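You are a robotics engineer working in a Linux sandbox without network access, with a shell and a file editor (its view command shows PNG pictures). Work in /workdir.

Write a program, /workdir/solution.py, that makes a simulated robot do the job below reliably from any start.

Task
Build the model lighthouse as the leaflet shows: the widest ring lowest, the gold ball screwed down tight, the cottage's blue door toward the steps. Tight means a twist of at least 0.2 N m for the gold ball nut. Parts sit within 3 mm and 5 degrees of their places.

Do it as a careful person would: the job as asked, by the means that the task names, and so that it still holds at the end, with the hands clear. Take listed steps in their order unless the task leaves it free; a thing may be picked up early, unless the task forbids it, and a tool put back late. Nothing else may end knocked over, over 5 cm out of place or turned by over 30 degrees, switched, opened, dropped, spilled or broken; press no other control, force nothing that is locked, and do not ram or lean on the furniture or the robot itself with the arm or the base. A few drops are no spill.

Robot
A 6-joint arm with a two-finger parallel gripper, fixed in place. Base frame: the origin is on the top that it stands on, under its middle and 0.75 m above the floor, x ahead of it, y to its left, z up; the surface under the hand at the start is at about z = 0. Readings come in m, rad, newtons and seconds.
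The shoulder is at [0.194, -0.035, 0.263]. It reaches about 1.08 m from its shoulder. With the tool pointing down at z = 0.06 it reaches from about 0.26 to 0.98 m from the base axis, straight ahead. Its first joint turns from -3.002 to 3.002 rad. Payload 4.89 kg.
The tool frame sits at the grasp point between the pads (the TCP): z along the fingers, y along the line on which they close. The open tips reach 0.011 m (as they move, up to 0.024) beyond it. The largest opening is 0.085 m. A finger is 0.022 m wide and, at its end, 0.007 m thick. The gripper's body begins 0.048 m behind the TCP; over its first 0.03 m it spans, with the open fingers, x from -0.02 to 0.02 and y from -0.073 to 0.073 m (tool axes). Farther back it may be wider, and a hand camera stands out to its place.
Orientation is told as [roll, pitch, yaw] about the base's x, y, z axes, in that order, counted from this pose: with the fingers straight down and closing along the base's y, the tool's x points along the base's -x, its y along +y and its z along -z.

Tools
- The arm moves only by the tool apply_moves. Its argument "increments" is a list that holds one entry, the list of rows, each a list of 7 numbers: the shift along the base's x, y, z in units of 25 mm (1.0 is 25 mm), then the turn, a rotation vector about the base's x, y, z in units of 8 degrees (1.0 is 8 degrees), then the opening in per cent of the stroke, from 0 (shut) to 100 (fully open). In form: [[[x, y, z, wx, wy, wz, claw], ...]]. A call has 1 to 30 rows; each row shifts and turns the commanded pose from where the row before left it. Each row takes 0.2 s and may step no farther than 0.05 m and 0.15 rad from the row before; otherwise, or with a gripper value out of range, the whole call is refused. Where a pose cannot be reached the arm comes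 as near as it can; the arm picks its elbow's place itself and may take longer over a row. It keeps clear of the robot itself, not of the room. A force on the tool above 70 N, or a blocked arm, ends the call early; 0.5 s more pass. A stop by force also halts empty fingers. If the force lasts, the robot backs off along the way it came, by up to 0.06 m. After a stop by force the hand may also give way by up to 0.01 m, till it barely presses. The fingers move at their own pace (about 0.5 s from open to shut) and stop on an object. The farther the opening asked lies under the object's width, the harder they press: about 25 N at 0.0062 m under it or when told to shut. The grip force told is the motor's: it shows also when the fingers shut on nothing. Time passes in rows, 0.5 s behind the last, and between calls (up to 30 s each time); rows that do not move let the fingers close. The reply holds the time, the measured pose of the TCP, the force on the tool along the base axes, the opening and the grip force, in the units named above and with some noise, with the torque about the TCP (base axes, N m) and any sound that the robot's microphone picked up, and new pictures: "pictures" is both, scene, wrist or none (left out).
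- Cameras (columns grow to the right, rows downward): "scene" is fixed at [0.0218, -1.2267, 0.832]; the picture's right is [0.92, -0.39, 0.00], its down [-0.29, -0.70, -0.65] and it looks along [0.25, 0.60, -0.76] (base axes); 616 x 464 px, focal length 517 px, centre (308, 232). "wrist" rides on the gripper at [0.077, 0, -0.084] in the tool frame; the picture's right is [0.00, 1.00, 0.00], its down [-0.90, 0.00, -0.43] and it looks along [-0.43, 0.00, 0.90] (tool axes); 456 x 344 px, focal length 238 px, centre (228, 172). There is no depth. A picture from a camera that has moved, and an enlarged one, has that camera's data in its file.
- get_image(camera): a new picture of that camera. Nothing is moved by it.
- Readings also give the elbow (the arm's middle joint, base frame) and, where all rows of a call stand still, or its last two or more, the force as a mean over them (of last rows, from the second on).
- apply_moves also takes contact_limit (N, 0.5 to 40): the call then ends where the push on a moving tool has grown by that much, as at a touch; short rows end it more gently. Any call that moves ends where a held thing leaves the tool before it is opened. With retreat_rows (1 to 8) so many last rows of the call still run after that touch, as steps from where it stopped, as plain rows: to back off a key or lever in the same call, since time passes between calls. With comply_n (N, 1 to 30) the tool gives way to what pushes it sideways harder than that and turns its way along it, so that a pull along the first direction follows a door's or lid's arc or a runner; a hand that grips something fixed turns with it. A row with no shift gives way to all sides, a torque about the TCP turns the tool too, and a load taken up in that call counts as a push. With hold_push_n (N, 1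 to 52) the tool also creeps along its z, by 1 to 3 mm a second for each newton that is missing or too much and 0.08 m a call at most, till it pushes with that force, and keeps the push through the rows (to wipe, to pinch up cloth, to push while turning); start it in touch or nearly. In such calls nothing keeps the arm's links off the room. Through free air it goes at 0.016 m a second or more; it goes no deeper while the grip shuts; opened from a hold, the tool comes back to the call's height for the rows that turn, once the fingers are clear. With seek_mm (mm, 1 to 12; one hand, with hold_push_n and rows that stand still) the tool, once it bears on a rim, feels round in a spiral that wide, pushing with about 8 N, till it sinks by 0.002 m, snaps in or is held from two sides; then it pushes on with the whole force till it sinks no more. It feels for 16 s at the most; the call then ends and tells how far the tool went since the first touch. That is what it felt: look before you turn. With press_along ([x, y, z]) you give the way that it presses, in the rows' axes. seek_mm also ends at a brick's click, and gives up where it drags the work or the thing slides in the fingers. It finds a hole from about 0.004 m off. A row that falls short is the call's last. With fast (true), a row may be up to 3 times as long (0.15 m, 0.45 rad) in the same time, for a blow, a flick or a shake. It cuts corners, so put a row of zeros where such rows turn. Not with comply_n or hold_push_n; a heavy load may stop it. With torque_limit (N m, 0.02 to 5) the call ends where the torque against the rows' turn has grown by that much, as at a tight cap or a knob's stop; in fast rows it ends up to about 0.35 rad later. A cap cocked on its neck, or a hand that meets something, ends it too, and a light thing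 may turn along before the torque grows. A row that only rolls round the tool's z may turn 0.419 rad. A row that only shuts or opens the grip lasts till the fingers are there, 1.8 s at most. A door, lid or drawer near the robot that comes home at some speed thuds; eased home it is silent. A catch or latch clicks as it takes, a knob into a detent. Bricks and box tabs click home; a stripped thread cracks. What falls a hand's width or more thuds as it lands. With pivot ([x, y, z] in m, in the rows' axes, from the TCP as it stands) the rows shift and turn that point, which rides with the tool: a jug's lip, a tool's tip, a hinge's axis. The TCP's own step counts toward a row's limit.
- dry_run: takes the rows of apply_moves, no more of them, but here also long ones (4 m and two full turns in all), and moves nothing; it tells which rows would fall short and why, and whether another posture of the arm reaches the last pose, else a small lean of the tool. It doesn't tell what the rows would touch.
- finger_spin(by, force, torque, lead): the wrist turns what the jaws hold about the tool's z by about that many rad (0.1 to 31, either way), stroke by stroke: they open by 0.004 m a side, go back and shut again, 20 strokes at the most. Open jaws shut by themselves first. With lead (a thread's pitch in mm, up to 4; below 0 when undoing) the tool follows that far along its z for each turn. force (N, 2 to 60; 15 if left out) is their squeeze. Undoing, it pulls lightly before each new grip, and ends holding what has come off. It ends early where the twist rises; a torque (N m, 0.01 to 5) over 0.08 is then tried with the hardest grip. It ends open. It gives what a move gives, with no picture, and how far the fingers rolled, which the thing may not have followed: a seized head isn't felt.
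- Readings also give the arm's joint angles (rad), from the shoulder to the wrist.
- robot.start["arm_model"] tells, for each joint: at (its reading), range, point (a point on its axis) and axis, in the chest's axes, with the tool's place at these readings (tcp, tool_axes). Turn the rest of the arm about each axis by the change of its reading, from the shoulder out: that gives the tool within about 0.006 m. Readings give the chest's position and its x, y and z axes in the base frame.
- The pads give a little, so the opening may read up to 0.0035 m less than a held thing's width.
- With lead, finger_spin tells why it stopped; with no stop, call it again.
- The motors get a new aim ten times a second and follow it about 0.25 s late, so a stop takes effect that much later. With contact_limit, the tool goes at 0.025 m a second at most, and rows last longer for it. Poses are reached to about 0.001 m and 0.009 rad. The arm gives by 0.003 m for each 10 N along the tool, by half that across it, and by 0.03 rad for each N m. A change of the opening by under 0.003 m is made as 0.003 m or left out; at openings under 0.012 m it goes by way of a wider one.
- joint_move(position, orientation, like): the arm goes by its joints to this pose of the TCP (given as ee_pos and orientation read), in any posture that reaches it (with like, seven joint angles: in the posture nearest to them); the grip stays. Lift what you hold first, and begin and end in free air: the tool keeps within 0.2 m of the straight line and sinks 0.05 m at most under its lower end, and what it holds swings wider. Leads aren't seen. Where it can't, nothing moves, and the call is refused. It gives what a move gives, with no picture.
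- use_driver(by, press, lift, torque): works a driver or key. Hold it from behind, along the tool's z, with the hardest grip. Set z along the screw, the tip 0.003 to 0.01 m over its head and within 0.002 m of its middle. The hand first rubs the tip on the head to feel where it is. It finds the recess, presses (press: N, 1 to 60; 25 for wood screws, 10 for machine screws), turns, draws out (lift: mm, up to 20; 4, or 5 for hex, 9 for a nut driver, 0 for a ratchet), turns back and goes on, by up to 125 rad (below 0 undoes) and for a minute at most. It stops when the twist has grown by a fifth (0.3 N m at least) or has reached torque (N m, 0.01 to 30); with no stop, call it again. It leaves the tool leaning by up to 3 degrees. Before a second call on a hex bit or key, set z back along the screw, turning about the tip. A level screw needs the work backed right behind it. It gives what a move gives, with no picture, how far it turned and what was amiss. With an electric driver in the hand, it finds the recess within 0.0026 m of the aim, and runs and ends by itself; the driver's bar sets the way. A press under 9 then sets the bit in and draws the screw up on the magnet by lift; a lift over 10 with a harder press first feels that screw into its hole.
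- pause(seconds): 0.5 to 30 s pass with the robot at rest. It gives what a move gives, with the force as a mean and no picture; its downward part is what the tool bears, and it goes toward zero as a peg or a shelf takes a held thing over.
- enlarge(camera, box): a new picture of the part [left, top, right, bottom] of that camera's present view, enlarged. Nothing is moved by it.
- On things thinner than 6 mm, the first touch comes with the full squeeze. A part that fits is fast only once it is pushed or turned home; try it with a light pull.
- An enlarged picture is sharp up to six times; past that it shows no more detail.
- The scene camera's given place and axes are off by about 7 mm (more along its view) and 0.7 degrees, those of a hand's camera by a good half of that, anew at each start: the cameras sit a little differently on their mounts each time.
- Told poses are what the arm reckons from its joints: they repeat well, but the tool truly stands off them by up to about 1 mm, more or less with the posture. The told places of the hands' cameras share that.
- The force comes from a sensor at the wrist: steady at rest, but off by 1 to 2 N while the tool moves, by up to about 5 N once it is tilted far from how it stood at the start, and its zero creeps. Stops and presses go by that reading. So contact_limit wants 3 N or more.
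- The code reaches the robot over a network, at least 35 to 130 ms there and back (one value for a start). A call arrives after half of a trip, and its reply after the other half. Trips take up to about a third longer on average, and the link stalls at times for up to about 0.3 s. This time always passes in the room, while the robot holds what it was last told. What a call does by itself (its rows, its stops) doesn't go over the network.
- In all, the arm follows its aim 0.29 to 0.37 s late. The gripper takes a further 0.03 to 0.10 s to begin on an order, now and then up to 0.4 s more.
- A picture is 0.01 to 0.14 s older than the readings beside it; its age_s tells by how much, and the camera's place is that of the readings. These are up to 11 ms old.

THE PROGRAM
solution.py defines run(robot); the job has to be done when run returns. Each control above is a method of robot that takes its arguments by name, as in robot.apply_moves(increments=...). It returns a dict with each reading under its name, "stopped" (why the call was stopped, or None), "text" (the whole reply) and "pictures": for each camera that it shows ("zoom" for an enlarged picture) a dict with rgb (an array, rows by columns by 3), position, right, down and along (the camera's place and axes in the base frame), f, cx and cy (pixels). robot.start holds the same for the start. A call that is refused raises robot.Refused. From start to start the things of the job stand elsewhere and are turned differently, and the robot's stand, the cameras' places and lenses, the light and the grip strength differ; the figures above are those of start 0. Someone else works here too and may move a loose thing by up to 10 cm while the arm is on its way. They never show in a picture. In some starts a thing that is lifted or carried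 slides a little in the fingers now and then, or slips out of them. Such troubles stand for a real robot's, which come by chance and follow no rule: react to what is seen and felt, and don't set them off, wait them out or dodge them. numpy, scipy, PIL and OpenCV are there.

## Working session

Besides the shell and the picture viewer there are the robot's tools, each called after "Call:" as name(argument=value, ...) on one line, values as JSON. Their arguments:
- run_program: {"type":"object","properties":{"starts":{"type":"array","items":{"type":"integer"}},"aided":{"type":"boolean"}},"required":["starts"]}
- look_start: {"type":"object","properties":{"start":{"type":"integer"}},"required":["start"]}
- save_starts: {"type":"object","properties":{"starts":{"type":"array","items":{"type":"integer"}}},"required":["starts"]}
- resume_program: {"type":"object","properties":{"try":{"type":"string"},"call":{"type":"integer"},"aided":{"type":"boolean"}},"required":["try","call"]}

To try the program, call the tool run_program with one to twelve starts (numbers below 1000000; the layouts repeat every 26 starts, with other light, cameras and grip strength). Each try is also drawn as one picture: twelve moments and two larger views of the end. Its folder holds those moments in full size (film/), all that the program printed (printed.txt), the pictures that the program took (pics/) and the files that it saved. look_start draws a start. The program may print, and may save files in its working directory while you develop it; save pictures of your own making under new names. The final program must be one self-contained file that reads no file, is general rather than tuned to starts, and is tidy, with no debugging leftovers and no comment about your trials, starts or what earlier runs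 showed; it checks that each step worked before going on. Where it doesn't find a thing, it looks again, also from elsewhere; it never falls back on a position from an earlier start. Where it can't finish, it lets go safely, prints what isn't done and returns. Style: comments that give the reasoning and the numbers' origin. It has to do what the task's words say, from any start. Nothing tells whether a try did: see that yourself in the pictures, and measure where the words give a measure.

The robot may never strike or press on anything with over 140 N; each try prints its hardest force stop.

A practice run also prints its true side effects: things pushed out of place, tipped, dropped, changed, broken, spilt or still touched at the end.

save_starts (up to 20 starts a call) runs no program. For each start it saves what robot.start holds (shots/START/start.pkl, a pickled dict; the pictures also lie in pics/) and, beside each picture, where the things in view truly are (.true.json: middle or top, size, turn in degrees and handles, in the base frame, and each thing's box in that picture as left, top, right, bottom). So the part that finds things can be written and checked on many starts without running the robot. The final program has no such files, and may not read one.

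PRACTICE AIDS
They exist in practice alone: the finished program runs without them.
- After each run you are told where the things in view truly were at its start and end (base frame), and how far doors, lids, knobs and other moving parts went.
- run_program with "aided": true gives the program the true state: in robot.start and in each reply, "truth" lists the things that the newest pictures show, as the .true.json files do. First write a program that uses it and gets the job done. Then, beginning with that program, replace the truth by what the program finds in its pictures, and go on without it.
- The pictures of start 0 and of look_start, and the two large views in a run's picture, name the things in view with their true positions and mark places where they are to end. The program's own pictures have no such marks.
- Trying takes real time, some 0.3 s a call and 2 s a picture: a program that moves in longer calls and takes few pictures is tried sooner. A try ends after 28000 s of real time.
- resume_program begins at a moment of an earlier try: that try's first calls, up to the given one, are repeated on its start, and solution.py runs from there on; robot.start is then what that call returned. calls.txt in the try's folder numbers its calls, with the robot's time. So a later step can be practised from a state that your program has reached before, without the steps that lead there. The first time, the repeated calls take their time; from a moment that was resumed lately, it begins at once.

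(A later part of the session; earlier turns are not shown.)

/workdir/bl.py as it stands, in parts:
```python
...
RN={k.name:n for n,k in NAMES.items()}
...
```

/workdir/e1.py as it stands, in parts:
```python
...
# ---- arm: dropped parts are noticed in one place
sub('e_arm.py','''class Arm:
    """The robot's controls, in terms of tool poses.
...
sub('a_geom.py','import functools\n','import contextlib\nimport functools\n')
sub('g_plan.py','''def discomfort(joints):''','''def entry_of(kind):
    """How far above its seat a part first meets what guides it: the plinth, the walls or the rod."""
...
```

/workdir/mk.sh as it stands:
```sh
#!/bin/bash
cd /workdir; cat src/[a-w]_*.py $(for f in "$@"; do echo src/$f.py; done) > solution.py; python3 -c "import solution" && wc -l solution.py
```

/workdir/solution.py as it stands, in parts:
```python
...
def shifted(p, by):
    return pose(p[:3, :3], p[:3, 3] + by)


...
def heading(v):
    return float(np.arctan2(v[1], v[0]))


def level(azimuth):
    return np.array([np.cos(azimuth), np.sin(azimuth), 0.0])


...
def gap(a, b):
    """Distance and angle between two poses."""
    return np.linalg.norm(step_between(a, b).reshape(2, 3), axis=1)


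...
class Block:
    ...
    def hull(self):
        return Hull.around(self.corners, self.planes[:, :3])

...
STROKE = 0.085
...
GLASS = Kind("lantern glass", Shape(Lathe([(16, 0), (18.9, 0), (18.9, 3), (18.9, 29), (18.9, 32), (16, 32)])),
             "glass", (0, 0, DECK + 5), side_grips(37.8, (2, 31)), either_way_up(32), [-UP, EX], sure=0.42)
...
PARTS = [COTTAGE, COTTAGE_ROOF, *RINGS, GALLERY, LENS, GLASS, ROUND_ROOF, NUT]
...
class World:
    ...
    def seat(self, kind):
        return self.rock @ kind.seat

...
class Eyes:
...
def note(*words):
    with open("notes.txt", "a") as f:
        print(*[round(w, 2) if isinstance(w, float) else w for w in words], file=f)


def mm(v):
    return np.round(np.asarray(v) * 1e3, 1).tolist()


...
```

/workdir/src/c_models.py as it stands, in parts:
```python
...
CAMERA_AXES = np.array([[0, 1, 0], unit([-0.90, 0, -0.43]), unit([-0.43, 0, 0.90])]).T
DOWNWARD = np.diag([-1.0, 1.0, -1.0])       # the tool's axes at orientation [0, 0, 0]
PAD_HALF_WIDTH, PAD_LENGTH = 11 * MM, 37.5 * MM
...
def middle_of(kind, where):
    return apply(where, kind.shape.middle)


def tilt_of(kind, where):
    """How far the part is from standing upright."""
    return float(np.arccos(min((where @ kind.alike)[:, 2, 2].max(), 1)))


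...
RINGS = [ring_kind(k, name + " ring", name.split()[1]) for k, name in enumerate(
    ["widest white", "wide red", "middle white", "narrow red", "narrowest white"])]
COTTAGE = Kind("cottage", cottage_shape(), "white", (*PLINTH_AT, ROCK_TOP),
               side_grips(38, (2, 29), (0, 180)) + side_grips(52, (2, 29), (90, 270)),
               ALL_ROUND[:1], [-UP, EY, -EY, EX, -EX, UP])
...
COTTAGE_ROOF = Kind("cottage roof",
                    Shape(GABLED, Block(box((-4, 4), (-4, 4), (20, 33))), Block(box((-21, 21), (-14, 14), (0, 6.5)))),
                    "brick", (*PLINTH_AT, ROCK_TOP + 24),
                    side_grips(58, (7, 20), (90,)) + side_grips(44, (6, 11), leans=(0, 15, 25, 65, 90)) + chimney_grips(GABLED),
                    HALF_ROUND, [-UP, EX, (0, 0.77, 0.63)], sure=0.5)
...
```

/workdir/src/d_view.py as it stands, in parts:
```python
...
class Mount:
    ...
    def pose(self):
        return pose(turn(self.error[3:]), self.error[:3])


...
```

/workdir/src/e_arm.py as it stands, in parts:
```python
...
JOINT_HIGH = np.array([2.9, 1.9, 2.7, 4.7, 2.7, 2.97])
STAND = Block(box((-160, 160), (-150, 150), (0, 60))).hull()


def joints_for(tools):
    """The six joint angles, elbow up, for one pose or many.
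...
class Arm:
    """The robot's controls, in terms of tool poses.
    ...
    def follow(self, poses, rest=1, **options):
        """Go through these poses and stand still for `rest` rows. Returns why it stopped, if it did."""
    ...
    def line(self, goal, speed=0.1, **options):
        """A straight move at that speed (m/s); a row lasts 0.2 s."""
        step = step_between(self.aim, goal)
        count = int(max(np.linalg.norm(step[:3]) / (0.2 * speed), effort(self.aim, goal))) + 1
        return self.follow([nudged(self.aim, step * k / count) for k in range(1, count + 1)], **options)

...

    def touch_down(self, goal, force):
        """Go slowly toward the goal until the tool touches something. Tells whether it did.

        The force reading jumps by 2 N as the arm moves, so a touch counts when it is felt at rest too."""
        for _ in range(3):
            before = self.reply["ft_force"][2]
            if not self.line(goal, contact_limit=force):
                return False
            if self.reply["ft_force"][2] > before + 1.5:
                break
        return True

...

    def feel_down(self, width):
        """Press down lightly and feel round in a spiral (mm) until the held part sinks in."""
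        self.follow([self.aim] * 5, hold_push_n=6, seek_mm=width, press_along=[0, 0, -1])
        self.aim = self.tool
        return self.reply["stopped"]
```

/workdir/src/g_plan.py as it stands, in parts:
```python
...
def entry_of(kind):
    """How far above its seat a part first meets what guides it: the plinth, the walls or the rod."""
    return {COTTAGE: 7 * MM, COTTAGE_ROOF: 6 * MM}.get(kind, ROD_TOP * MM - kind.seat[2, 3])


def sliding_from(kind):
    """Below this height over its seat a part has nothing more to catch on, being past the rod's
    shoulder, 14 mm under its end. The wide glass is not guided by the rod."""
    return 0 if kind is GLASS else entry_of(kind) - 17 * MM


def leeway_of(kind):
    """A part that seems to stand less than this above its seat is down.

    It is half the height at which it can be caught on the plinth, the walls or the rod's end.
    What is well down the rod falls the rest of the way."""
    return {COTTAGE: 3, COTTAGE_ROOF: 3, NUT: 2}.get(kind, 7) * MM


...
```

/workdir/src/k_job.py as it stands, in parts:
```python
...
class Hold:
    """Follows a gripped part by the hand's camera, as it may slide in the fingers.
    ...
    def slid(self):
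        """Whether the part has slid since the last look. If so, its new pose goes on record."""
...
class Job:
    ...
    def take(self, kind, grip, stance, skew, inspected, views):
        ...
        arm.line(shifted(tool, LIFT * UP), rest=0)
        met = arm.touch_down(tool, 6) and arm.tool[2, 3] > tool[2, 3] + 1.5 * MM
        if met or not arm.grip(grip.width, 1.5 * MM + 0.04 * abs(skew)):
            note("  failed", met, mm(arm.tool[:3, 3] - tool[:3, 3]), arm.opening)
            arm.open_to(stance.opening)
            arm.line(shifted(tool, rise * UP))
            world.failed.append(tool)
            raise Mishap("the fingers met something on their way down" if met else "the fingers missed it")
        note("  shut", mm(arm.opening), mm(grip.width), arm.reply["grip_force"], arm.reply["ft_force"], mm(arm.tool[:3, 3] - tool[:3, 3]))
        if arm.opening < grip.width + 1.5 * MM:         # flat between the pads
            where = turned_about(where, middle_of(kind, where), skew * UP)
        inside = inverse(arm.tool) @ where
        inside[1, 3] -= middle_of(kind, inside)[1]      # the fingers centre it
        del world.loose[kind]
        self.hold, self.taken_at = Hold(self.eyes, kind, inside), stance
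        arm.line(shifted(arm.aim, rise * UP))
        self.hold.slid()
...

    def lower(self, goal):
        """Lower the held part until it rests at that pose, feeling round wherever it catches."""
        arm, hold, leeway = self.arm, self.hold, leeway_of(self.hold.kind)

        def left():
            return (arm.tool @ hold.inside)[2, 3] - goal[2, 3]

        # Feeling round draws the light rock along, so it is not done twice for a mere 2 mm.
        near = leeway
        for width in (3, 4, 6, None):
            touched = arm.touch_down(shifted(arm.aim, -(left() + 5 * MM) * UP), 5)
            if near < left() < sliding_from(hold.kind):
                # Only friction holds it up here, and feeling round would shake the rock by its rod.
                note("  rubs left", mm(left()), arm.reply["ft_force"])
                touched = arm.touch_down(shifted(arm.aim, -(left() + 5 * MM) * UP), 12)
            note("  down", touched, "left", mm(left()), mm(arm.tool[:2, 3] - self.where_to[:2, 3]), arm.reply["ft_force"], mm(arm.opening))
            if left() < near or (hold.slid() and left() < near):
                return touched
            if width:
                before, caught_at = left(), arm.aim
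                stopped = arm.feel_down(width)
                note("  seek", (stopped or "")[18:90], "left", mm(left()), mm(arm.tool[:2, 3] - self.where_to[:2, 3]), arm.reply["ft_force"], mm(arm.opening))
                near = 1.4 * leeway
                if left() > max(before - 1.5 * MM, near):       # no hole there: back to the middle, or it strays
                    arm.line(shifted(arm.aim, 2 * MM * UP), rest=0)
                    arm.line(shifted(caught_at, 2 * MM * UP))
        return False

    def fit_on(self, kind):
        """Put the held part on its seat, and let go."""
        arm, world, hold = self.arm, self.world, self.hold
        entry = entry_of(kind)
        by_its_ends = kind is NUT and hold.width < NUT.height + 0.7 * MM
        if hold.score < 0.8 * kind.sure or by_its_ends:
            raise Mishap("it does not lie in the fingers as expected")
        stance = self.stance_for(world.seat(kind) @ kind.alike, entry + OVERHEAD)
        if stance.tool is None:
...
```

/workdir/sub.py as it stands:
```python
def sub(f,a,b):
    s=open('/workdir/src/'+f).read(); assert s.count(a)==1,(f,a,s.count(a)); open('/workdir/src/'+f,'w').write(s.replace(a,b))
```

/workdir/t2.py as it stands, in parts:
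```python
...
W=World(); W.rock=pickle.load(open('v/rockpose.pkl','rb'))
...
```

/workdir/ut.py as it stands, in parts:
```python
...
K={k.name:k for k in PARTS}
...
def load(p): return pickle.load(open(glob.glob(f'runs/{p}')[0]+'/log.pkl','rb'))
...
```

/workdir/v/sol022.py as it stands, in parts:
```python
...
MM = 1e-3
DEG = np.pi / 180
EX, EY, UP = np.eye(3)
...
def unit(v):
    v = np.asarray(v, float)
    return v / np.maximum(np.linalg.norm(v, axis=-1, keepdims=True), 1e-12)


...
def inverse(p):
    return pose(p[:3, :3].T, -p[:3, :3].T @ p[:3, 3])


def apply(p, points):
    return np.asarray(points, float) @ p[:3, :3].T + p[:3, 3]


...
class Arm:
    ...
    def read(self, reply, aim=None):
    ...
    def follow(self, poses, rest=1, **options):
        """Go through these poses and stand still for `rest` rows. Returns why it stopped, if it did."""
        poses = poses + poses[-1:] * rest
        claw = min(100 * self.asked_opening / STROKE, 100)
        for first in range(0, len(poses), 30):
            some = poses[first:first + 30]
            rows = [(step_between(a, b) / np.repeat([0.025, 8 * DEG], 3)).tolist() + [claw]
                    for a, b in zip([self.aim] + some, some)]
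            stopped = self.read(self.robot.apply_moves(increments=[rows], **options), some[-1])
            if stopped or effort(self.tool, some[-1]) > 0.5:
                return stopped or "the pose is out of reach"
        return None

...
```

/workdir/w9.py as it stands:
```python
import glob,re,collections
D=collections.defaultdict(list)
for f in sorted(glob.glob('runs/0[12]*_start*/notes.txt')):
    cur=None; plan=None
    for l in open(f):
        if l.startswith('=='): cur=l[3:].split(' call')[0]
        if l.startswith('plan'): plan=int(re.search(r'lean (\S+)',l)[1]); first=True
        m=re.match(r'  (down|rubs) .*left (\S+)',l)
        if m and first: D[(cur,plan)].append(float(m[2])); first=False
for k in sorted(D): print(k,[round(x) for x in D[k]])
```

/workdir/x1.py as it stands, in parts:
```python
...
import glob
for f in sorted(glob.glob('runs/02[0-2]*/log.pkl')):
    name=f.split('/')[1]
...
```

```bash
cd /workdir && cat > x8.py <<'E'
exec(open('bl.py').read())
out=[]
for f in sorted(glob.glob('runs/02[0-2]*/log.pkl')):
    name=f.split('/')[1]; L=load(name); C=L['calls']
    for i,(n,nm,kw,r) in enumerate(C):
        if 'seek_mm' in kw:
            e=[e for e in L['log'] if e['n']<n][-1]
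            if not e['held']: continue
            kind=K[e['held'][0]]
            if kind in (COTTAGE,COTTAGE_ROOF): continue
            mv=[c for c in C[:i] if c[1]=='apply_moves']
            j=len(mv)-1
            while mv[j][3]['stopped']: j-=1
            if any('seek_mm' in c[2] for c in mv[j:]): continue
            base,at=mv[j][3],mv[-1][3]
            T=lambda r: pose(Rotation.from_euler("xyz", r["orientation"]).as_matrix() @ DOWNWARD,r['ee_pos'])
            P=T(at)@e['held'][1]; d=(0.223-P[2,3])/MM
            y=unit(T(at)[:3,1]*[1,1,0]); dep=np.cross(y,UP); B=np.array([dep,y,UP])
            F=np.subtract(at['ft_force'],base['ft_force']); M=np.subtract(at['wrist_torque'],base['wrist_torque'])
            M0=M-np.cross(P[:3,3]-T(at)[:3,3],F)
            mv_=np.subtract(r['ee_pos'],at['ee_pos'])
            out.append((d,name,kind.name,B@F,B@np.cross(UP,M0)/max(F[2],1)/MM,B@mv_/MM))
out.sort(key=lambda o:o[0])
for d,name,k,F,c,m in out:
    if d<20: print('%4.1f'%d,name[9:],k[:8],'F',np.round(F,1),'c',np.round(c[:2]),'mv',np.round(m[:2],1))
E
OMP_NUM_THREADS=1 timeout 550 python3 -u x8.py > v/x8.txt; wc -l v/x8.txt; awk 'NR%2==0' v/x8.txt
```

```text
120 v/x8.txt
-2.2 138 gold bal F [-0.3 -0.5  0.6] c [81. 90.] mv [ 0.5 -0.6]
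-2.0 76 gold bal F [ 0.4 -0.6  2.4] c [17. 53.] mv [-1.5  1.6]
-1.9 125 gold bal F [0.1 0.5 0.3] c [ 15. -89.] mv [1.6 1.2]
-1.6 76 gold bal F [-0.4  0.   1.9] c [57.  7.] mv [-13.8  -3.7]
-1.5 74 gallery F [-0.1  0.4  0.4] c [ 31. -66.] mv [-0.3 -2. ]
-1.4 153 gold bal F [ 0.6 -0.   1.2] c [-12. -18.] mv [-5.   3.3]
-1.2 159 widest w F [-0.4  0.1  1.8] c [-16. -11.] mv [-1.2  0.6]
-1.0 70 widest w F [ 0.1  0.3 -0.5] c [-77. -25.] mv [ 2.7 -0.6]
-0.9 62 widest w F [-0.4 -0.4  1.1] c [87. 51.] mv [-1.4  1.2]
-0.8 136 gallery F [-0.1  0.4  0. ] c [-19. -37.] mv [ 1.6 -0.1]
-0.7 159 narrow r F [-0.2  0.1  0.3] c [ 17. -15.] mv [1.1 0.4]
-0.7 169 wide red F [-0.1 -0.   1.1] c [56. -3.] mv [ 2.  -1.4]
-0.7 63 wide red F [ 0.7 -0.4  1.1] c [ 0. 12.] mv [-1.1 -0.3]
-0.6 56 middle w F [-0.  -0.1  1. ] c [16. 39.] mv [-2.8 -0.5]
-0.6 63 widest w F [ 1.  -1.2  0.8] c [-54. 158.] mv [-1.9 -0.7]
-0.5 107 wide red F [-0.5 -0.   0.4] c [-9. 24.] mv [ 0.4 -0.8]
-0.4 138 wide red F [0.8 0.  1.8] c [-24.   5.] mv [-3.1  0.7]
-0.4 138 middle w F [1.  0.6 0.9] c [-38. -89.] mv [-2.8  0.3]
-0.3 144 widest w F [-0.4  0.2  0.2] c [55. -7.] mv [1.  0.9]
-0.1 159 wide red F [ 0.8 -0.3 -1.1] c [-67. -18.] mv [0.5 0. ]
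 0.0 136 widest w F [-1.1 -0.1 -1.3] c [142.   8.] mv [-0.7 -0.2]
 0.1 59 gallery F [ 0.3  0.2 -1. ] c [ 65. -56.] mv [-6.4  4.7]
 0.2 159 wide red F [0.  0.2 0.1] c [ -4. -45.] mv [ 2.4 -1.7]
 0.3 153 wide red F [-0.   0.4 -1.3] c [110. -49.] mv [-1.8  0.2]
 0.4 64 gold bal F [-0.3  0.4  1.1] c [157. -63.] mv [5.2 4.2]
 0.6 70 narrow r F [ 0.3 -0.2  0.7] c [21. 40.] mv [ 1.3 -0.1]
 0.8 135 gold bal F [ 0.4 -0.3  0.8] c [-40.  50.] mv [ 2.  -0.5]
 1.0 144 wide red F [ 0.  -0.2  1.6] c [ 8. 22.] mv [ 2.1 -0.7]
 1.7 63 narrow r F [ 0.1 -0.1 -0.9] c [-57.  25.] mv [0.8 0.7]
 1.9 62 wide red F [ 0.7  0.2 -0.4] c [ -61. -101.] mv [ 2.2 -0.6]
 2.7 63 round ro F [ 0.1 -0.3 -0.1] c [59. 44.] mv [-3.6  0. ]
 4.4 70 gallery F [-0.1  0.1  0.6] c [ 31. -27.] mv [2.9 0.2]
 8.3 153 middle w F [-2.6  0.6 -1.2] c [70. 18.] mv [-1.9  1.6]
 9.9 125 wide red F [-0.8 -1.2 -1.5] c [64. 15.] mv [-2.   0.3]
11.5 70 middle w F [-1.6  0.2 -0.9] c [123. -57.] mv [-1.8 -0. ]
12.3 155 lens F [ 0.4 -0.5  0.7] c [-48.  54.] mv [ 3.2 -0.7]
12.5 169 gallery F [ 0.1 -0.2  0.8] c [-51.  15.] mv [ 0.1 -0.2]
12.6 153 gallery F [-0.4 -0.3  0.3] c [32.  5.] mv [0.3 0.8]
12.7 64 lens F [0.1 0.1 0.3] c [ 17. -33.] mv [-0.1 -0.6]
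13.0 63 wide red F [1.  0.6 1.3] c [-54. -79.] mv [ 0.1 -0.1]
13.1 155 gallery F [ 0.1 -0.2  1.2] c [72. 25.] mv [1.2 0.2]
13.1 155 gallery F [ 0.4  0.2 -0.5] c [-4. 16.] mv [ 2.7 -3.7]
13.1 64 lens F [0.5 0.6 0.8] c [ -57. -102.] mv [-1.   0.2]
13.2 139 middle w F [-0.2 -0.1 -0.7] c [73. 21.] mv [-0.8 -0.3]
13.2 163 widest w F [ 0.2 -0.   1.4] c [ -9. -20.] mv [ 0.3 -0.4]
13.3 69 middle w F [0.9 0.4 1.3] c [-49. -34.] mv [-0.3 -0.2]
13.4 70 narrowes F [ 0.6 -0.7  0.3] c [-25.  66.] mv [ 0.3 -0.7]
13.5 132 narrowes F [ 0.2 -0.   1.1] c [ -9. -14.] mv [0.4 0.1]
13.6 63 widest w F [ 0.3  0.3 -1.5] c [ 83. -36.] mv [0.1 0.2]
13.7 107 narrow r F [ 1.1 -1.5  1.4] c [-50. 158.] mv [0.4 0.2]
14.0 70 wide red F [ 1.  -0.1  1.2] c [-36.  -7.] mv [ 0.4 -1.1]
14.2 63 narrow r F [ 1.3 -0.1  0.9] c [-109.  -30.] mv [-1.1 -0. ]
14.3 76 wide red F [0.3 1.  1.6] c [ -6. -22.] mv [0.1 0.7]
14.5 71 narrow r F [-0.8  0.7  1.8] c [ 96. -39.] mv [0.7 0. ]
14.5 69 wide red F [0.3 0.1 0.9] c [-46. -19.] mv [ 0.8 -0.3]
14.5 56 wide red F [ 0.2 -0.4  0.8] c [39. 36.] mv [ 1.  -0.2]
15.3 70 wide red F [ 1.1 -0.5 -0.9] c [-76.   6.] mv [0.5 0.2]
15.8 76 gallery F [ 0.4 -0.6 -1. ] c [-50.  68.] mv [ 4.2 -4.6]
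16.1 76 middle w F [-2.2 -1.1 -1. ] c [-97.  78.] mv [-1.  -0.4]
17.0 59 widest w F [-0.7 -0.3 -0.4] c [34. 55.] mv [-0.2 -0. ]
```

```bash
cd /workdir && cat w9b.py | head -30; cat > x9.py <<'E'
exec(open('bl.py').read())
import collections
D=collections.defaultdict(list); ALL=[]
for f in sorted(glob.glob('runs/02[0-2]*/log.pkl')+glob.glob('runs/019*/log.pkl')):
    name=f.split('/')[1]; L=load(name); G=L['log']
    for i,e in enumerate(G):
        if e['stack'][1]=='take' and i+2<len(G) and G[i+1]['stack'][2]=='__init__':
            kind=K[e['kind']]
            def tr(e):
                t=[t for t in e['truth'] or [] if t['name']==RN[kind.name]]
                return np.array(t[0]['centre']) if t else np.full(3,np.nan)
            T=G[i+1]['tool']; y=unit(T[:3,1]*[1,1,0]); dep=np.cross(y,UP); B=np.array([dep,y,UP]); lean=round(np.arcsin(T[:3,2]@dep)/DEG/5)*5
            if tilt_of(kind,e['loose'][kind.name])>2*DEG: continue
            j=i+2
            while j+1<len(G) and G[j+1]['held'] and 'lower' not in G[j+1]['stack'] and 'set_down' not in G[j+1]['stack']: j+=1
            last=G[j]
            if 'fit_on' not in last['stack'] or last['stack'][2]!='slid': continue
            ins=lambda e: apply(inverse(e['tool']),tr(e))
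            rec=lambda e: middle_of(kind,e['held'][1])
            R=B@T[:3,:3]
            row=np.r_[B@(middle_of(kind,e['loose'][kind.name])-tr(e)), B@(tr(G[i+1])-tr(e)), B@(T[:3,3]-e['tool'][:3,3]), R@(ins(G[i+2])-ins(G[i+1])), R@(ins(last)-ins(G[i+2])), R@(rec(G[i+1])-ins(G[i+1])),R@(rec(G[i+2])-ins(G[i+2])),R@(rec(last)-ins(last))]/MM
            D[('ring' if kind in RINGS else kind.name[:9],lean)].append(row)
print('kind lean n | inspect err | shift at grip | in-hand shift at lift | at carry | rec0 err | rec1 err | final err   (dep,z)')
for k in sorted(D):
    a=np.array(D[k])
    if len(a)>=4:
        m=np.nanmean(np.clip(a,-4,4),0).reshape(-1,3)[[0,1,3,4,5,6,7]][:,[0,2]]
        print('%-10s %4d %3d'%(*k,len(a)),' | '.join('%5.1f %4.1f'%tuple(r) for r in m),'sd %.1f'%np.nanstd(np.clip(a[:,21],-4,4)))
E
OMP_NUM_THREADS=1 timeout 550 python3 -u x9.py
```

```text
import pickle,numpy as np,collections
np.set_printoptions(precision=2,suppress=True,linewidth=170)
rows=pickle.load(open('v/aim.pkl','rb')); print(len(rows), np.mean([r[9] for r in rows],0))
D=collections.defaultdict(list)
for r in rows: D[(r[1],int(round(r[2]/12.5)*12.5))].append(r[3:9])
for k in sorted(D):
    a=np.array(D[k])
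    if len(a)<6: continue
    miss=a[:,2]-a[:,0]; ml=a[:,3]-a[:,1]
    s,c=np.polyfit(a[:,4],miss,1)
    print(k,len(a),'mean',a[:,:5].mean(0),'sd',a[:,:5].std(0),'miss dep %.2f+-%.2f lat %.2f+-%.2f'%(miss.mean(),miss.std(),ml.mean(),ml.std()),'slope %.2f c %.2f res %.2f'%(s,c,(miss-s*a[:,4]).std()),'end',(a[:,5]>-5).sum())
kind lean n | inspect err | shift at grip | in-hand shift at lift | at carry | rec0 err | rec1 err | final err   (dep,z)
cottage       0  23  -0.3  0.7 |  -0.0  0.0 |  -0.1  0.1 |   0.1 -0.6 |  -0.5  1.1 |  -0.4  1.0 |  -0.5  1.1 sd 0.6
cottage r    15  23  -0.4  0.4 |   0.1  0.0 |  -0.1 -0.3 |   0.1 -0.5 |  -1.2  0.5 |  -1.1  0.9 |  -1.1  1.1 sd 0.6
cottage r    25  11   0.0  0.7 |   0.2  0.0 |   0.0 -0.4 |  -0.0  0.1 |  -1.0  0.8 |  -1.0  1.2 |  -1.0  1.1 sd 0.7
gallery     -50   6  -0.7  0.8 |  -0.2  0.0 |  -0.2 -0.1 |   0.2  0.2 |   0.4  0.7 |   0.5  0.8 |   0.3  0.7 sd 0.2
gallery     -40  11  -0.7  0.4 |  -0.3  0.0 |   0.2  0.3 |  -0.5 -0.3 |   0.3  1.2 |   0.3  0.9 |   0.4  1.2 sd 0.4
gallery       0   7  -0.6  0.4 |  -0.2  0.0 |   0.2 -0.0 |  -0.1 -0.0 |   0.1  1.0 |  -0.1  1.0 |  -0.1  1.0 sd 0.5
gallery      15   8  -0.2  0.1 |   0.1  0.0 |   0.2  0.2 |   0.0  0.0 |  -0.1  0.5 |  -0.2  0.3 |  -0.2  0.4 sd 0.7
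gold ball     0  37  -0.4 -0.3 |  -0.0  0.0 |   0.1 -0.4 |  -0.0 -0.1 |  -0.2  0.4 |  -0.4  0.7 |  -0.2  0.8 sd 0.8
lantern g     0  16  -1.0  1.0 |   0.0  0.0 |  -0.2  0.1 |   0.1 -0.1 |  -1.8  3.1 |  -1.9  2.8 |  -2.0  2.9 sd 0.5
lantern g    15  17  -1.1  1.1 |  -0.0  0.0 |  -0.1  0.0 |  -0.0  0.1 |  -2.3  2.7 |  -2.5  2.2 |  -2.5  2.1 sd 0.5
lens          0  34  -0.6  1.3 |  -0.1  0.0 |   0.0  0.1 |  -0.0  0.1 |  -1.0  2.2 |  -1.2  2.0 |  -1.2  2.0 sd 0.5
ring        -50  29  -0.7  0.3 |  -0.3  0.0 |   0.0 -0.0 |  -0.2 -0.1 |   0.5  0.4 |   0.2  0.5 |   0.1  0.3 sd 0.6
ring        -25  72  -0.6  0.4 |  -0.2  0.0 |   0.0  0.0 |  -0.2 -0.3 |   0.4  0.7 |   0.1  0.6 |   0.2  0.7 sd 0.5
ring         35  53  -0.5  0.8 |   0.1  0.0 |  -0.0  0.1 |   0.2 -0.3 |  -1.4  0.7 |  -1.4  0.7 |  -1.5  0.9 sd 0.7
round roo     0  35  -0.5 -0.2 |  -0.0  0.0 |  -0.0 -0.5 |  -0.0  0.0 |  -0.5  0.5 |  -0.4  1.0 |  -0.4  0.9 sd 0.6
```

```bash
cd /workdir && sed -i "s/runs\/0\[12\]\*_start/runs\/02*_start/; s/\[round(x) for x in D\[k\]\]/sorted(D[k])/" w9.py && python3 w9.py | grep "nut\|cottage\|glass" && grep -h -A12 "^plan gold" runs/021_start144/notes.txt runs/020_start64/notes.txt runs/021_start146/notes.txt | grep -v "before\|shut\|first" | cut -c1-190; grep -h -B1 "seek" runs/02[0-2]*/notes.txt | grep -c seek;  for f in runs/02[0-2]*/notes.txt; do sed -n '1,/== widest/p' $f | grep -B1 -A1 "seek" | cut -c1-150; done | head -40; sed -n 160,172p runs/022_start138/calls.txt; cat runs/027_start138/solution.py | tail -30
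```

```text
('cottage', -15) [0.8, 1.8]
('cottage', 0) [-0.5, -0.1, 0.1, 0.3, 0.3, 0.6, 0.7, 0.7, 0.7, 0.7, 0.8, 0.8, 0.8, 0.8, 0.8, 0.8, 0.9, 0.9, 1.0, 1.2, 1.2, 1.3, 1.4, 1.5, 1.6, 1.7, 1.8, 2.1]
('cottage', 15) [0.7, 0.8, 1.3, 1.3, 1.4]
('cottage roof', 0) [1.3, 1.3]
('cottage roof', 15) [0.3, 0.3, 0.5, 0.5, 0.7, 0.9, 0.9, 0.9, 1.0, 1.0, 1.1, 1.1, 1.2, 1.2, 1.2, 1.3, 1.3, 1.4, 1.4, 1.4, 1.9]
('cottage roof', 20) [0.3, 0.6]
('cottage roof', 25) [0.8, 0.9, 1.1, 1.1, 1.2, 1.2, 1.3, 1.6, 1.6, 1.9]
('gold ball nut', 0) [-1.5, -1.2, -0.6, -0.6, -0.5, -0.5, -0.4, -0.2, 0.1, 0.2, 0.3, 0.3, 0.4, 0.4, 0.5, 0.6, 0.6, 0.6, 0.7, 0.8, 1.1, 1.2, 2.0, 2.1, 2.2, 2.6, 2.8, 4.4, 4.6, 4.9, 5.0, 5.1, 5.2, 5.7]
('lantern glass', -15) [1.2]
('lantern glass', 0) [1.6, 2.1, 2.3, 2.4, 2.6, 2.7, 2.7, 2.8, 2.8, 2.8, 2.9, 3.0, 3.2, 3.2, 3.8, 3.9]
('lantern glass', 15) [1.6, 1.9, 1.9, 2.0, 2.0, 2.3, 2.4, 2.4, 2.5, 2.5, 2.5, 2.6, 2.6, 2.7, 3.0, 3.0, 4.1, 6.6]
plan gold ball nut 0.9 0.0 lean 0 tip [0.0, 0.0, 5.0] flaw 0.00 cost 0.16 open 12
  hold 0.4 0.9 [-1.3, 0.3, 0.8] across 0.7 turned 1.87 opening 25.6
  sight 0.87 0.71 [-1.2, 0.8, 0.6] 0.0 [0.0, -0.0, 0.9]
  hold 0.76 0.76 [-0.1, 0.0, -0.1] across 0.2 turned 0.0 opening 25.6
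  hold 0.69 0.77 [-0.4, -0.3, 0.0] across 0.4 turned 1.55 opening 25.6
  down True left 2.1 [-0.6, 0.5] [-0.5, -0.8, 1.1] 25.6
  hold 0.7 0.78 [-0.1, -0.3, -0.7] across 0.6 turned 8.63 opening 25.6
   #440 TRUTH moved grey model rock [0.222, -0.576, 0.112] -> [0.234, -0.575, 0.112] yaw -131.0 -131.0 tilt 0
  seek  left -1.4 [11.8, -0.2] [7.7, 7.0, 7.2] 25.6
  down True left -1.8 [12.3, -0.3] [0.0, -0.2, 0.3] 25.6
--
plan gold ball nut 0.9 0.0 lean 0 tip [0.0, 0.0, 5.0] flaw 0.00 cost 0.41 open 12
  hold 0.7 0.95 [-1.1, 0.3, 0.9] across 0.5 turned 9.11 opening 25.6
  sight 0.86 0.72 [0.0, 0.5, 0.7] 0.0 [-0.1, -0.1, 0.3]
  hold 0.82 0.82 [0.0, -0.2, 0.0] across 0.2 turned 0.0 opening 25.6
  hold 0.78 0.78 [-0.0, -0.2, -0.0] across 0.2 turned 0.0 opening 25.6
  down True left 2.6 [0.2, -0.1] [-0.1, 0.2, 0.5] 25.6
  hold 0.79 0.79 [-0.1, -0.1, -0.1] across 0.1 turned 0.0 opening 25.6
   #458 TRUTH moved grey model rock [0.094, -0.641, 0.112] -> [0.095, -0.647, 0.112] yaw 134.0 138.0 tilt 0
  seek it sank and bears again, or is held from two sides; the commanded pose i left -2.2 [4.3, -5.4] [-3.2, 2.8, -0.9] 25.6
  down True left -2.2 [4.3, -5.3] [-0.6, -0.4, -0.1] 25.6
--
plan gold ball nut 0.9 0.0 lean 0 tip [0.0, 0.0, 5.0] flaw 0.00 cost 0.02 open 12
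  hold 0.75 0.75 [0.1, -0.1, 0.1] across 0.2 turned 0.0 opening 25.6
  sight 0.86 0.74 [-0.7, -0.2, 1.4] 0.0 [0.1, 0.0, 0.6]
  hold 0.54 0.82 [1.7, -0.2, -1.7] across 0.4 turned 1.36 opening 25.6
  hold 0.55 0.78 [1.2, -0.2, -1.0] across 0.4 turned 12.28 opening 25.6
  hold 0.7 0.7 [0.0, -0.1, 0.0] across 0.1 turned 0.0 opening 25.6
  down True left 5.7 [0.5, -0.5] [-0.8, -0.5, 0.2] 25.6
  hold 0.73 0.73 [0.0, -0.1, 0.0] across 0.1 turned 0.0 opening 25.6
   #446 TRUTH moved grey model rock [0.237, -0.639, 0.112] -> [0.237, -0.634, 0.112] yaw -58.0 -54.0 tilt 0
  seek it sank and bears again, or is held from two sides; the commanded pose i left 1.6 [-2.8, 3.2] [1.0, 2.8, -0.7] 25.6
157
160 332.6 s apply_moves
161 332.8 s enlarge
162 334.6 s apply_moves
163 334.7 s enlarge
164 336.6 s apply_moves
165 336.6 s enlarge
166 338.6 s apply_moves
167 338.7 s enlarge
168 340.1 s apply_moves
169 341.2 s apply_moves
170 342.4 s apply_moves
171 342.5 s enlarge
172 347.3 s apply_moves
def show(robot, r0):
    r = robot.get_image(camera="scene")
    print(r0["time"], r0["ee_pos"], r0["ft_force"], r0["wrist_torque"], (r0["stopped"] or "")[:18], [(t["name"][:9], t["centre"], t["tilt"]) for t in r["truth"] if any(w in t["name"] for w in ("rock", "cottage roof", "wide red"))])
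def run(robot):
    r = robot.apply_moves(increments=[[[0, 0, 0, 0, 0, 0, 52.4]]])
    show(robot, r)
    r = robot.apply_moves(increments=[[[0, 0, 0, 0, 0, 0, 52.4]] * 6], hold_push_n=6, seek_mm=3, press_along=[0, 0, -1])
    show(robot, r); print(r["text"].split("\n")[-3:])
    for k in range(3):
        r = robot.apply_moves(increments=[[[0, 0, -0.8, 0, 0, 0, 52.4]]], contact_limit=5)
        show(robot, r)
```

```bash
cd /workdir && cat > x6.py <<'E'
from sub import sub
s=open('src/k_job.py').read(); a=s.index('    def lower(self'); b=s.index('    def fit_on(')
s=s[:a]+'''    def lower(self, goal):
        """Lower the held part until it rests at that pose, and tell whether it got there."""
        arm, hold, kind = self.arm, self.hold, self.hold.kind

        def left():
            return (arm.tool @ hold.inside)[2, 3] - goal[2, 3]

        def down_to(height, force, speed):
            return arm.touch_down(shifted(arm.aim, (height - left()) * UP), force, speed)

        way = heading(arm.tool[:3, 0])      # the camera judges worst along its view
        for _ in range(4):
            touched = left() > sliding_from(kind) and down_to(sliding_from(kind), 6, CREEP)
            touched = touched or down_to(-5 * MM, 12, WALK)         # only friction holds it up from here
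            note("  down", touched, "left", mm(left()), mm(arm.tool[:2, 3] - self.where_to[:2, 3]), arm.reply["ft_force"], mm(arm.opening))
            if left() < leeway_of(kind) or (hold.slid() and left() < leeway_of(kind)):
                return touched
            way = arm.probe_round(way)
            if way is None:
                break
        return False

'''+s[b:]
open('src/k_job.py','w').write(s)
s=open('src/e_arm.py').read(); a=s.index('    def feel_down(')
s=s[:a]+'''    def probe_round(self, first):
        """Lift the held part, which has caught, and try it a little aside, in widening rings from that azimuth on.

        Returns the azimuth at which it sank. Sliding it about under pressure would tip the light rock by its
        tall rod. A bore takes the rod's end from 1.5 mm off, so the tries lie less than twice that apart."""
        caught = self.aim
        for radius, count in ((1.3 * MM, 6), (2.7 * MM, 8), (4.2 * MM, 12)):
            for k in range(count):
                azimuth = first + np.pi * (k % 2 + 2 * (k // 2) / count)    # opposite sides by turns
                over = shifted(caught, radius * level(azimuth) + 2 * MM * UP)
                self.follow([shifted(self.aim, (over[2, 3] - self.aim[2, 3]) * UP), over], rest=0)
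                self.line(shifted(over, -7 * MM * UP), CREEP, contact_limit=6)
                note("   probe", mm(radius), k, mm(self.tool[:3, 3] - caught[:3, 3]), self.reply["ft_force"], bool(self.reply["stopped"]))
                if self.tool[2, 3] < caught[2, 3] - 2.5 * MM:
                    return azimuth
        return None
'''
open('src/e_arm.py','w').write(s)
sub('e_arm.py','''    def touch_down(self, goal, force):
        """Go slowly toward the goal until the tool touches something. Tells whether it did.

        The force reading jumps by 2 N as the arm moves, so a touch counts when it is felt at rest too."""
        for _ in range(3):
            before = self.reply["ft_force"][2]
            if not self.line(goal, contact_limit=force):
                return False
            if self.reply["ft_force"][2] > before + 1.5:
                break
''','''    def touch_down(self, goal, force, speed=WALK):
        """Go toward the goal until the tool touches something. Tells whether it did.

        The force reading jumps by 2 N as the arm moves, so a touch counts when a second try gets no farther."""
        for _ in range(3):
            before = self.tool
            if not self.line(goal, speed, contact_limit=force):
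                return False
            if gap(before, self.tool)[0] < 1.5 * MM:
                break
''')
sub('e_arm.py','''(0, 60))).hull()
''','''(0, 60))).hull()
# Speeds toward a touch (m/s). The arm stops 0.3 s late, which adds 25 N at the first and 7 N at the second.
WALK, CREEP = 0.025, 0.007
''')
sub('g_plan.py','''    return 0 if kind is GLASS else entry_of(kind) - 17 * MM''','''    return max(0 if kind is GLASS else entry_of(kind) - 17 * MM, -4 * MM)''')
E
python3 x6.py; cat > mkbench.py <<'E'
exec(open('bl.py').read())
import sys,base64,os
# usage: mkbench.py body.py run:kind ...
S={}
for a in sys.argv[2:]:
    name,kn=a.split(':'); L=load(name); G=L['log']
    es=[e for e in G if e['kind']==kn and e['held'] and e['stack'][2:4]==['slid','fit_on']]
    k=1
    while k+1<len(es) and es[k+1]['n']-es[k]['n']<3: k+=1
    e=es[k]; claw=[c for c in L['calls'] if c[0]<e['n'] and c[1]=='apply_moves'][-1][2]['increments'][0][-1][-1]
    S[(int(name.split('start')[1]),round(e['opening'],2))]={**{k:e[k] for k in ('mount','rock','loose','built','held','boards','leaflet')},'claw':claw,'lens':{k:L['start']['pictures']['wrist'][k] for k in ('f','cx','cy')}}
    print(name,kn,'call',e['n'],e['opening'])
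os.system('./mk.sh x_note')
open('solution.py','a').write('\nimport pickle,base64,os\nSTATES=pickle.loads(base64.b64decode(%r))\n'%base64.b64encode(pickle.dumps(S))+open(sys.argv[1]).read())
E
cat > bench1.py <<'E'
def run(robot):
    K={k.name:k for k in PARTS}; st=int(os.getcwd().split('start')[-1])
    s=STATES[min((k for k in STATES if k[0]==st),key=lambda k:abs(k[1]-robot.start['opening']))]
    robot.start.setdefault('pictures',{})['wrist']=s['lens']
    J=Job.__new__(Job); J.robot=robot; J.arm=arm=Arm(robot); J.world=W=World(); J.eyes=Eyes(arm,W); J.eyes.mount.error=s['mount']
    W.rock=s['rock']; W.boards=s['boards']; W.leaflet=s['leaflet']; W.built=[K[n] for n in s['built']]; kind=K[s['held'][0]]
    arm.asked_opening=s['claw']*STROKE/100; arm.holding=True; J.hold=Hold(J.eyes,kind,s['held'][1])
    def truth():
        r=robot.get_image(camera='scene'); note('TRUTH',[(t['name'][:12],t['centre'],t['yaw'],t['tilt']) for t in r['truth'] if 'rock' in t['name'] or t['name']=='cottage roof' or t['centre'][2]>0.19 and 'leaf' not in t['name']])
    rng=np.random.default_rng(1); home=arm.aim.copy(); truth()
    goal=shifted(W.seat(kind),(entry_of(kind)-0.03)*UP)
    for k,miss in enumerate([0,0,0.7,1,1.3,1.6,2,2.5,3,3.5,0.7,1,1.3,1.6,2,2.5,3,4]):
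        off=miss*MM*level(rng.uniform(0,6.28)); J.where_to=home; t=arm.reply['time']
        note('== miss',miss,mm(off[:2])); arm.line(shifted(home,off))
        ok=J.lower(W.seat(kind)); note('RESULT',ok,'t',arm.reply['time']-t,'thud',arm.heard_thud)
        if ok: home[:2,3]=arm.aim[:2,3]
        arm.line(shifted(arm.aim,(home[2,3]-arm.aim[2,3])*UP),0.04); truth(); J.hold.slid()
E
OMP_NUM_THREADS=1 python3 mkbench.py bench1.py "022_start64:wide red ring" "022_start70:widest white ring"
```

```text
2362 solution.py
022_start64 wide red ring call 185 0.0516
022_start70 widest white ring call 135 0.0556
```

Call:
resume_program(try="022_start64", call=185, aided=true)

```text
start 64: the program ran to its end; ended at 1170 s after 435 calls; force stops 0; side effects: lh ring is still touched; picture: runs/028_start64/film.png
truly, at the start (base frame, m): grey model rock middle [0.094, -0.641, 0.112], turned 134.0 degrees; widest white tower ring middle [0.32, -0.258, 0.021], turned -91.0 degrees; wide red tower ring middle [0.058, -0.352, 0.018], turned -21.0 degrees; middle white tower ring middle [0.341, -0.356, 0.019], turned -140.0 degrees; narrow red tower ring middle [0.2, -0.292, 0.021], turned 3.0 degrees; narrowest white tower ring middle [0.066, -0.273, 0.02], turned -7.0 degrees; gallery middle [0.164, -0.379, 0.016], turned 145.0 degrees; yellow lens middle [0.358, -0.846, 0.009], turned 94.0 degrees; lantern glass middle [0.131, -0.923, 0.024], turned -6.0 degrees; round red roof middle [0.082, -0.83, 0.019], turned -19.0 degrees; white cottage middle [0.285, -0.863, 0.023], turned 0.0 degrees; cottage roof middle [0.285, -0.952, 0.025], turned 0.0 degrees; gold ball nut middle [0.211, -0.89, 0.02], turned -73.0 degrees; lighthouse ring board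 middle [0.202, -0.319, 0.004], turned -90.0 degrees; mosquito heater switch middle [0.41, -0.56, 0.025], turned to -7.0 degrees (shut -7.0, open 7.0); mosquito mat heater middle [0.458, -0.57, 0.028], turned -90.0 degrees
truly, at the end (base frame, m): grey model rock middle [0.091, -0.641, 0.112], turned 132.0 degrees; widest white tower ring middle [0.108, -0.685, 0.037], turned -19.0 degrees; wide red tower ring middle [0.108, -0.685, 0.244], turned 46.0 degrees; middle white tower ring middle [0.341, -0.356, 0.019], turned -140.0 degrees; narrowest white tower ring middle [0.066, -0.273, 0.02], turned -7.0 degrees; yellow lens middle [0.358, -0.846, 0.009], turned 94.0 degrees; lantern glass middle [0.131, -0.923, 0.024], turned -6.0 degrees; round red roof middle [0.082, -0.83, 0.019], turned -19.0 degrees; cottage roof middle [0.046, -0.616, 0.065], turned -48.0 degrees; gold ball nut middle [0.211, -0.89, 0.02], turned -73.0 degrees; lighthouse parts board middle [0.2, -0.91, 0.004], turned -90.0 degrees; mosquito heater switch middle [0.41, -0.56, 0.025], turned to -7.0 degrees (shut -7.0, open 7.0); mosquito mat heater middle [0.458, -0.57, 0.028], turned -90.0 degrees; lighthouse leaflet middle [0.47, -0.835, 0.133], turned -90.0 degrees; lighthouse ring board middle [0.202, -0.319, 0.004], turned -90.0 degrees
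truly, parts that move: mosquito heater switch turns from -7 (shut) to 7 (open) degrees: -7 at the start, -7 to -7 on the way, -7 at the end
```

```bash
cd /workdir && cat > bs.py <<'E'
import re,sys
for d in sys.argv[1:]:
    line=''
    for l in open(f'runs/{d}/notes.txt'):
        if l.startswith('=='): print(line); line=l[3:].strip()+':'
        m=re.match(r'  down (\w+) left (\S+)',l)
        if m: line+=' D%s'%m[2]
        m=re.match(r'   probe (\S+) (\d+) \[(.*?), (.*?), (.*?)\]',l)
        if m: line+=' p%.1f'%float(m[5]) if float(m[5])>-2.5 else ' IN(%s,%s)'%(m[3],m[4])
        m=re.match(r'  hold (\S+) (\S+) .* across (\S+) turned (\S+)',l)
        if m and float(m[2])>float(m[1])+0.1: line+=' h(%s,%s)'%(m[3],m[4])
        if l.startswith('RESULT'): line+=' '+l[7:].strip()
        if l.startswith('TRUTH'): line+=' '+' '.join('%s%s/%d/%s'%(n[:1],[round(1e3*x) for x in c],y,t) if n[0]=='g' else '%s%d/%s'%(n[:1],c[2]*1e3,t) for n,c,y,t in eval(l[6:])).replace(', ',',')
    print(line)
E
python3 bs.py 028_start64; cat runs/028_start64/printed.txt
```

```text
 g[94,-641,112]/134/0 w242/2 c65/0
miss 0 [-0.0, -0.0]: D174.0 p-1.1 p-0.1 p-0.1 p0.0 p0.1 p0.1 IN(-0.2,2.9) D0.3 False t 38.2 thud False g[94,-641,112]/134/0 w241/1 c65/0 h(0.5,1.44)
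miss 0 [0.0, -0.0]: D173.3 h(0.4,1.53) p-0.8 p0.3 IN(-0.9,1.4) D0.2 False t 26.9 thud False g[94,-641,112]/134/0 w241/0 c65/0 h(0.4,1.38)
miss 0.7 [0.4, 0.6]: D173.6 h(0.3,1.4) IN(0.3,1.3) D0.3 False t 19.8 thud False g[94,-641,112]/134/0 w241/0 c65/0 h(0.5,1.44)
miss 1 [0.9, -0.3]: D173.5 h(0.4,1.51) p-0.2 p0.1 p-0.3 p-0.3 p-0.2 p-0.1 p-0.2 p-0.3 IN(-1.2,2.0) D-0.0 False t 44.4 thud False g[94,-641,112]/134/0 w242/0 c65/0 h(0.6,1.78)
miss 1.3 [-0.5, 1.2]: D158.2 h(2.6,2.43) p-1.0 IN(0.5,-0.5) D0.8 True t 25.0 thud False g[96,-642,112]/133/0 w244/0 c65/0 h(0.5,1.16)
miss 1.6 [-1.4, 0.7]: D159.8 h(0.2,1.21) p-0.1 p0.0 p-0.2 p0.1 p0.2 p-0.2 p0.1 p0.0 p-0.4 p0.1 p-0.1 p0.0 p-0.1 p-1.3 p2.2 p0.1 p0.7 p-0.1 IN(-1.3,0.0) D0.9 True t 74.6 thud False g[94,-643,112]/132/0 w245/0 c65/0 h(0.6,0.35)
miss 2 [0.9, -1.8]: D0.6 True t 17.4 thud False g[94,-643,112]/132/0 w245/0 c65/0 h(0.5,0.96)
miss 2.5 [-2.1, 1.4]: D173.7 h(0.5,1.03) p-0.1 p0.1 p0.0 IN(1.9,-0.8) D0.6 False t 30.4 thud False g[94,-643,112]/132/0 w244/0 c65/0 h(0.6,0.8)
miss 3 [-2.9, -0.9]: D173.6 h(0.6,0.81) p-0.1 p0.1 p0.1 p0.3 p0.0 p0.1 p0.2 p-0.1 p0.3 p0.0 p0.1 p0.0 p0.0 IN(2.5,2.0) D159.5 h(0.5,1.35) p-0.7 p-0.3 p0.1 p0.1 p-0.2 p0.0 IN(1.8,0.5) D0.4 True t 82.7 thud False g[95,-643,112]/133/0 w244/0 c65/0 h(0.5,0.56)
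miss 3.5 [3.4, 0.6]: D173.5 h(0.5,1.18) p0.0 p0.0 p0.1 p0.1 p-0.3 p0.0 p-0.1 p0.0 p-0.4 p-0.1 IN(-3.1,-0.6) D0.4 True t 50.3 thud False g[95,-643,112]/133/0 w245/0 c65/0 h(0.9,0.74)
miss 0.7 [0.0, -0.7]: D0.6 False t 14.7 thud False g[95,-643,112]/133/0 w242/0 c65/0 h(0.2,0.64)
miss 1 [-1.0, -0.2]: D0.3 True t 17.3 thud False g[95,-643,112]/133/0 w245/0 c65/0 h(0.3,0.64)
miss 1.3 [-0.6, 1.1]: D-2.1 False t 16.1 thud False g[95,-642,112]/133/0 w248/0 c65/0 h(1.1,4.57)
miss 1.6 [0.4, -1.6]: D170.4 h(1.9,4.93) IN(0.5,1.0) D159.7 p0.0 p0.0 IN(-0.9,0.2) D0.5 False t 33.0 thud False g[95,-642,112]/133/0 w247/1 c65/0
miss 2 [-0.7, 1.9]: D173.3 h(0.5,0.77) p0.1 IN(0.1,-1.9) D159.4 h(0.3,1.2) p-0.1 p-0.2 IN(0.9,-0.8) D0.6 False t 35.7 thud False g[95,-642,112]/133/0 w247/0 c65/0
miss 2.5 [-2.4, 0.7]: D173.1 h(0.5,0.36) p0.2 p0.4 p0.2 IN(1.7,-0.9) D159.5 h(0.2,0.97) p0.0 p-0.3 IN(0.8,0.5) D0.5 False t 41.6 thud False g[95,-642,112]/133/0 w245/1 c65/0 h(2.7,1.11)
miss 3 [2.0, 2.2]: D173.5 p0.0 IN(-0.9,-1.3) D0.4 True t 24.6 thud False g[95,-643,112]/133/0 w245/0 c65/0 h(0.4,1.23)
miss 4 [-3.3, 2.3]: D172.6 h(0.7,5.51) p-0.2 p-0.1 p-0.3 IN(1.8,-1.6) D160.4 h(0.5,1.37) p-0.5 p-0.7 p-0.7 p-0.6 p-0.8 p-0.6 p0.0 p-0.2 p-0.3 p-0.2 p-0.4 p-0.1 p0.8 p-1.1 p-0.2 p2.0 p1.2 IN(-3.4,0.2) D1.1 True t 86.0 thud False g[91,-641,112]/132/0 w244/0 c65/0 h(0.4,6.65)
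```

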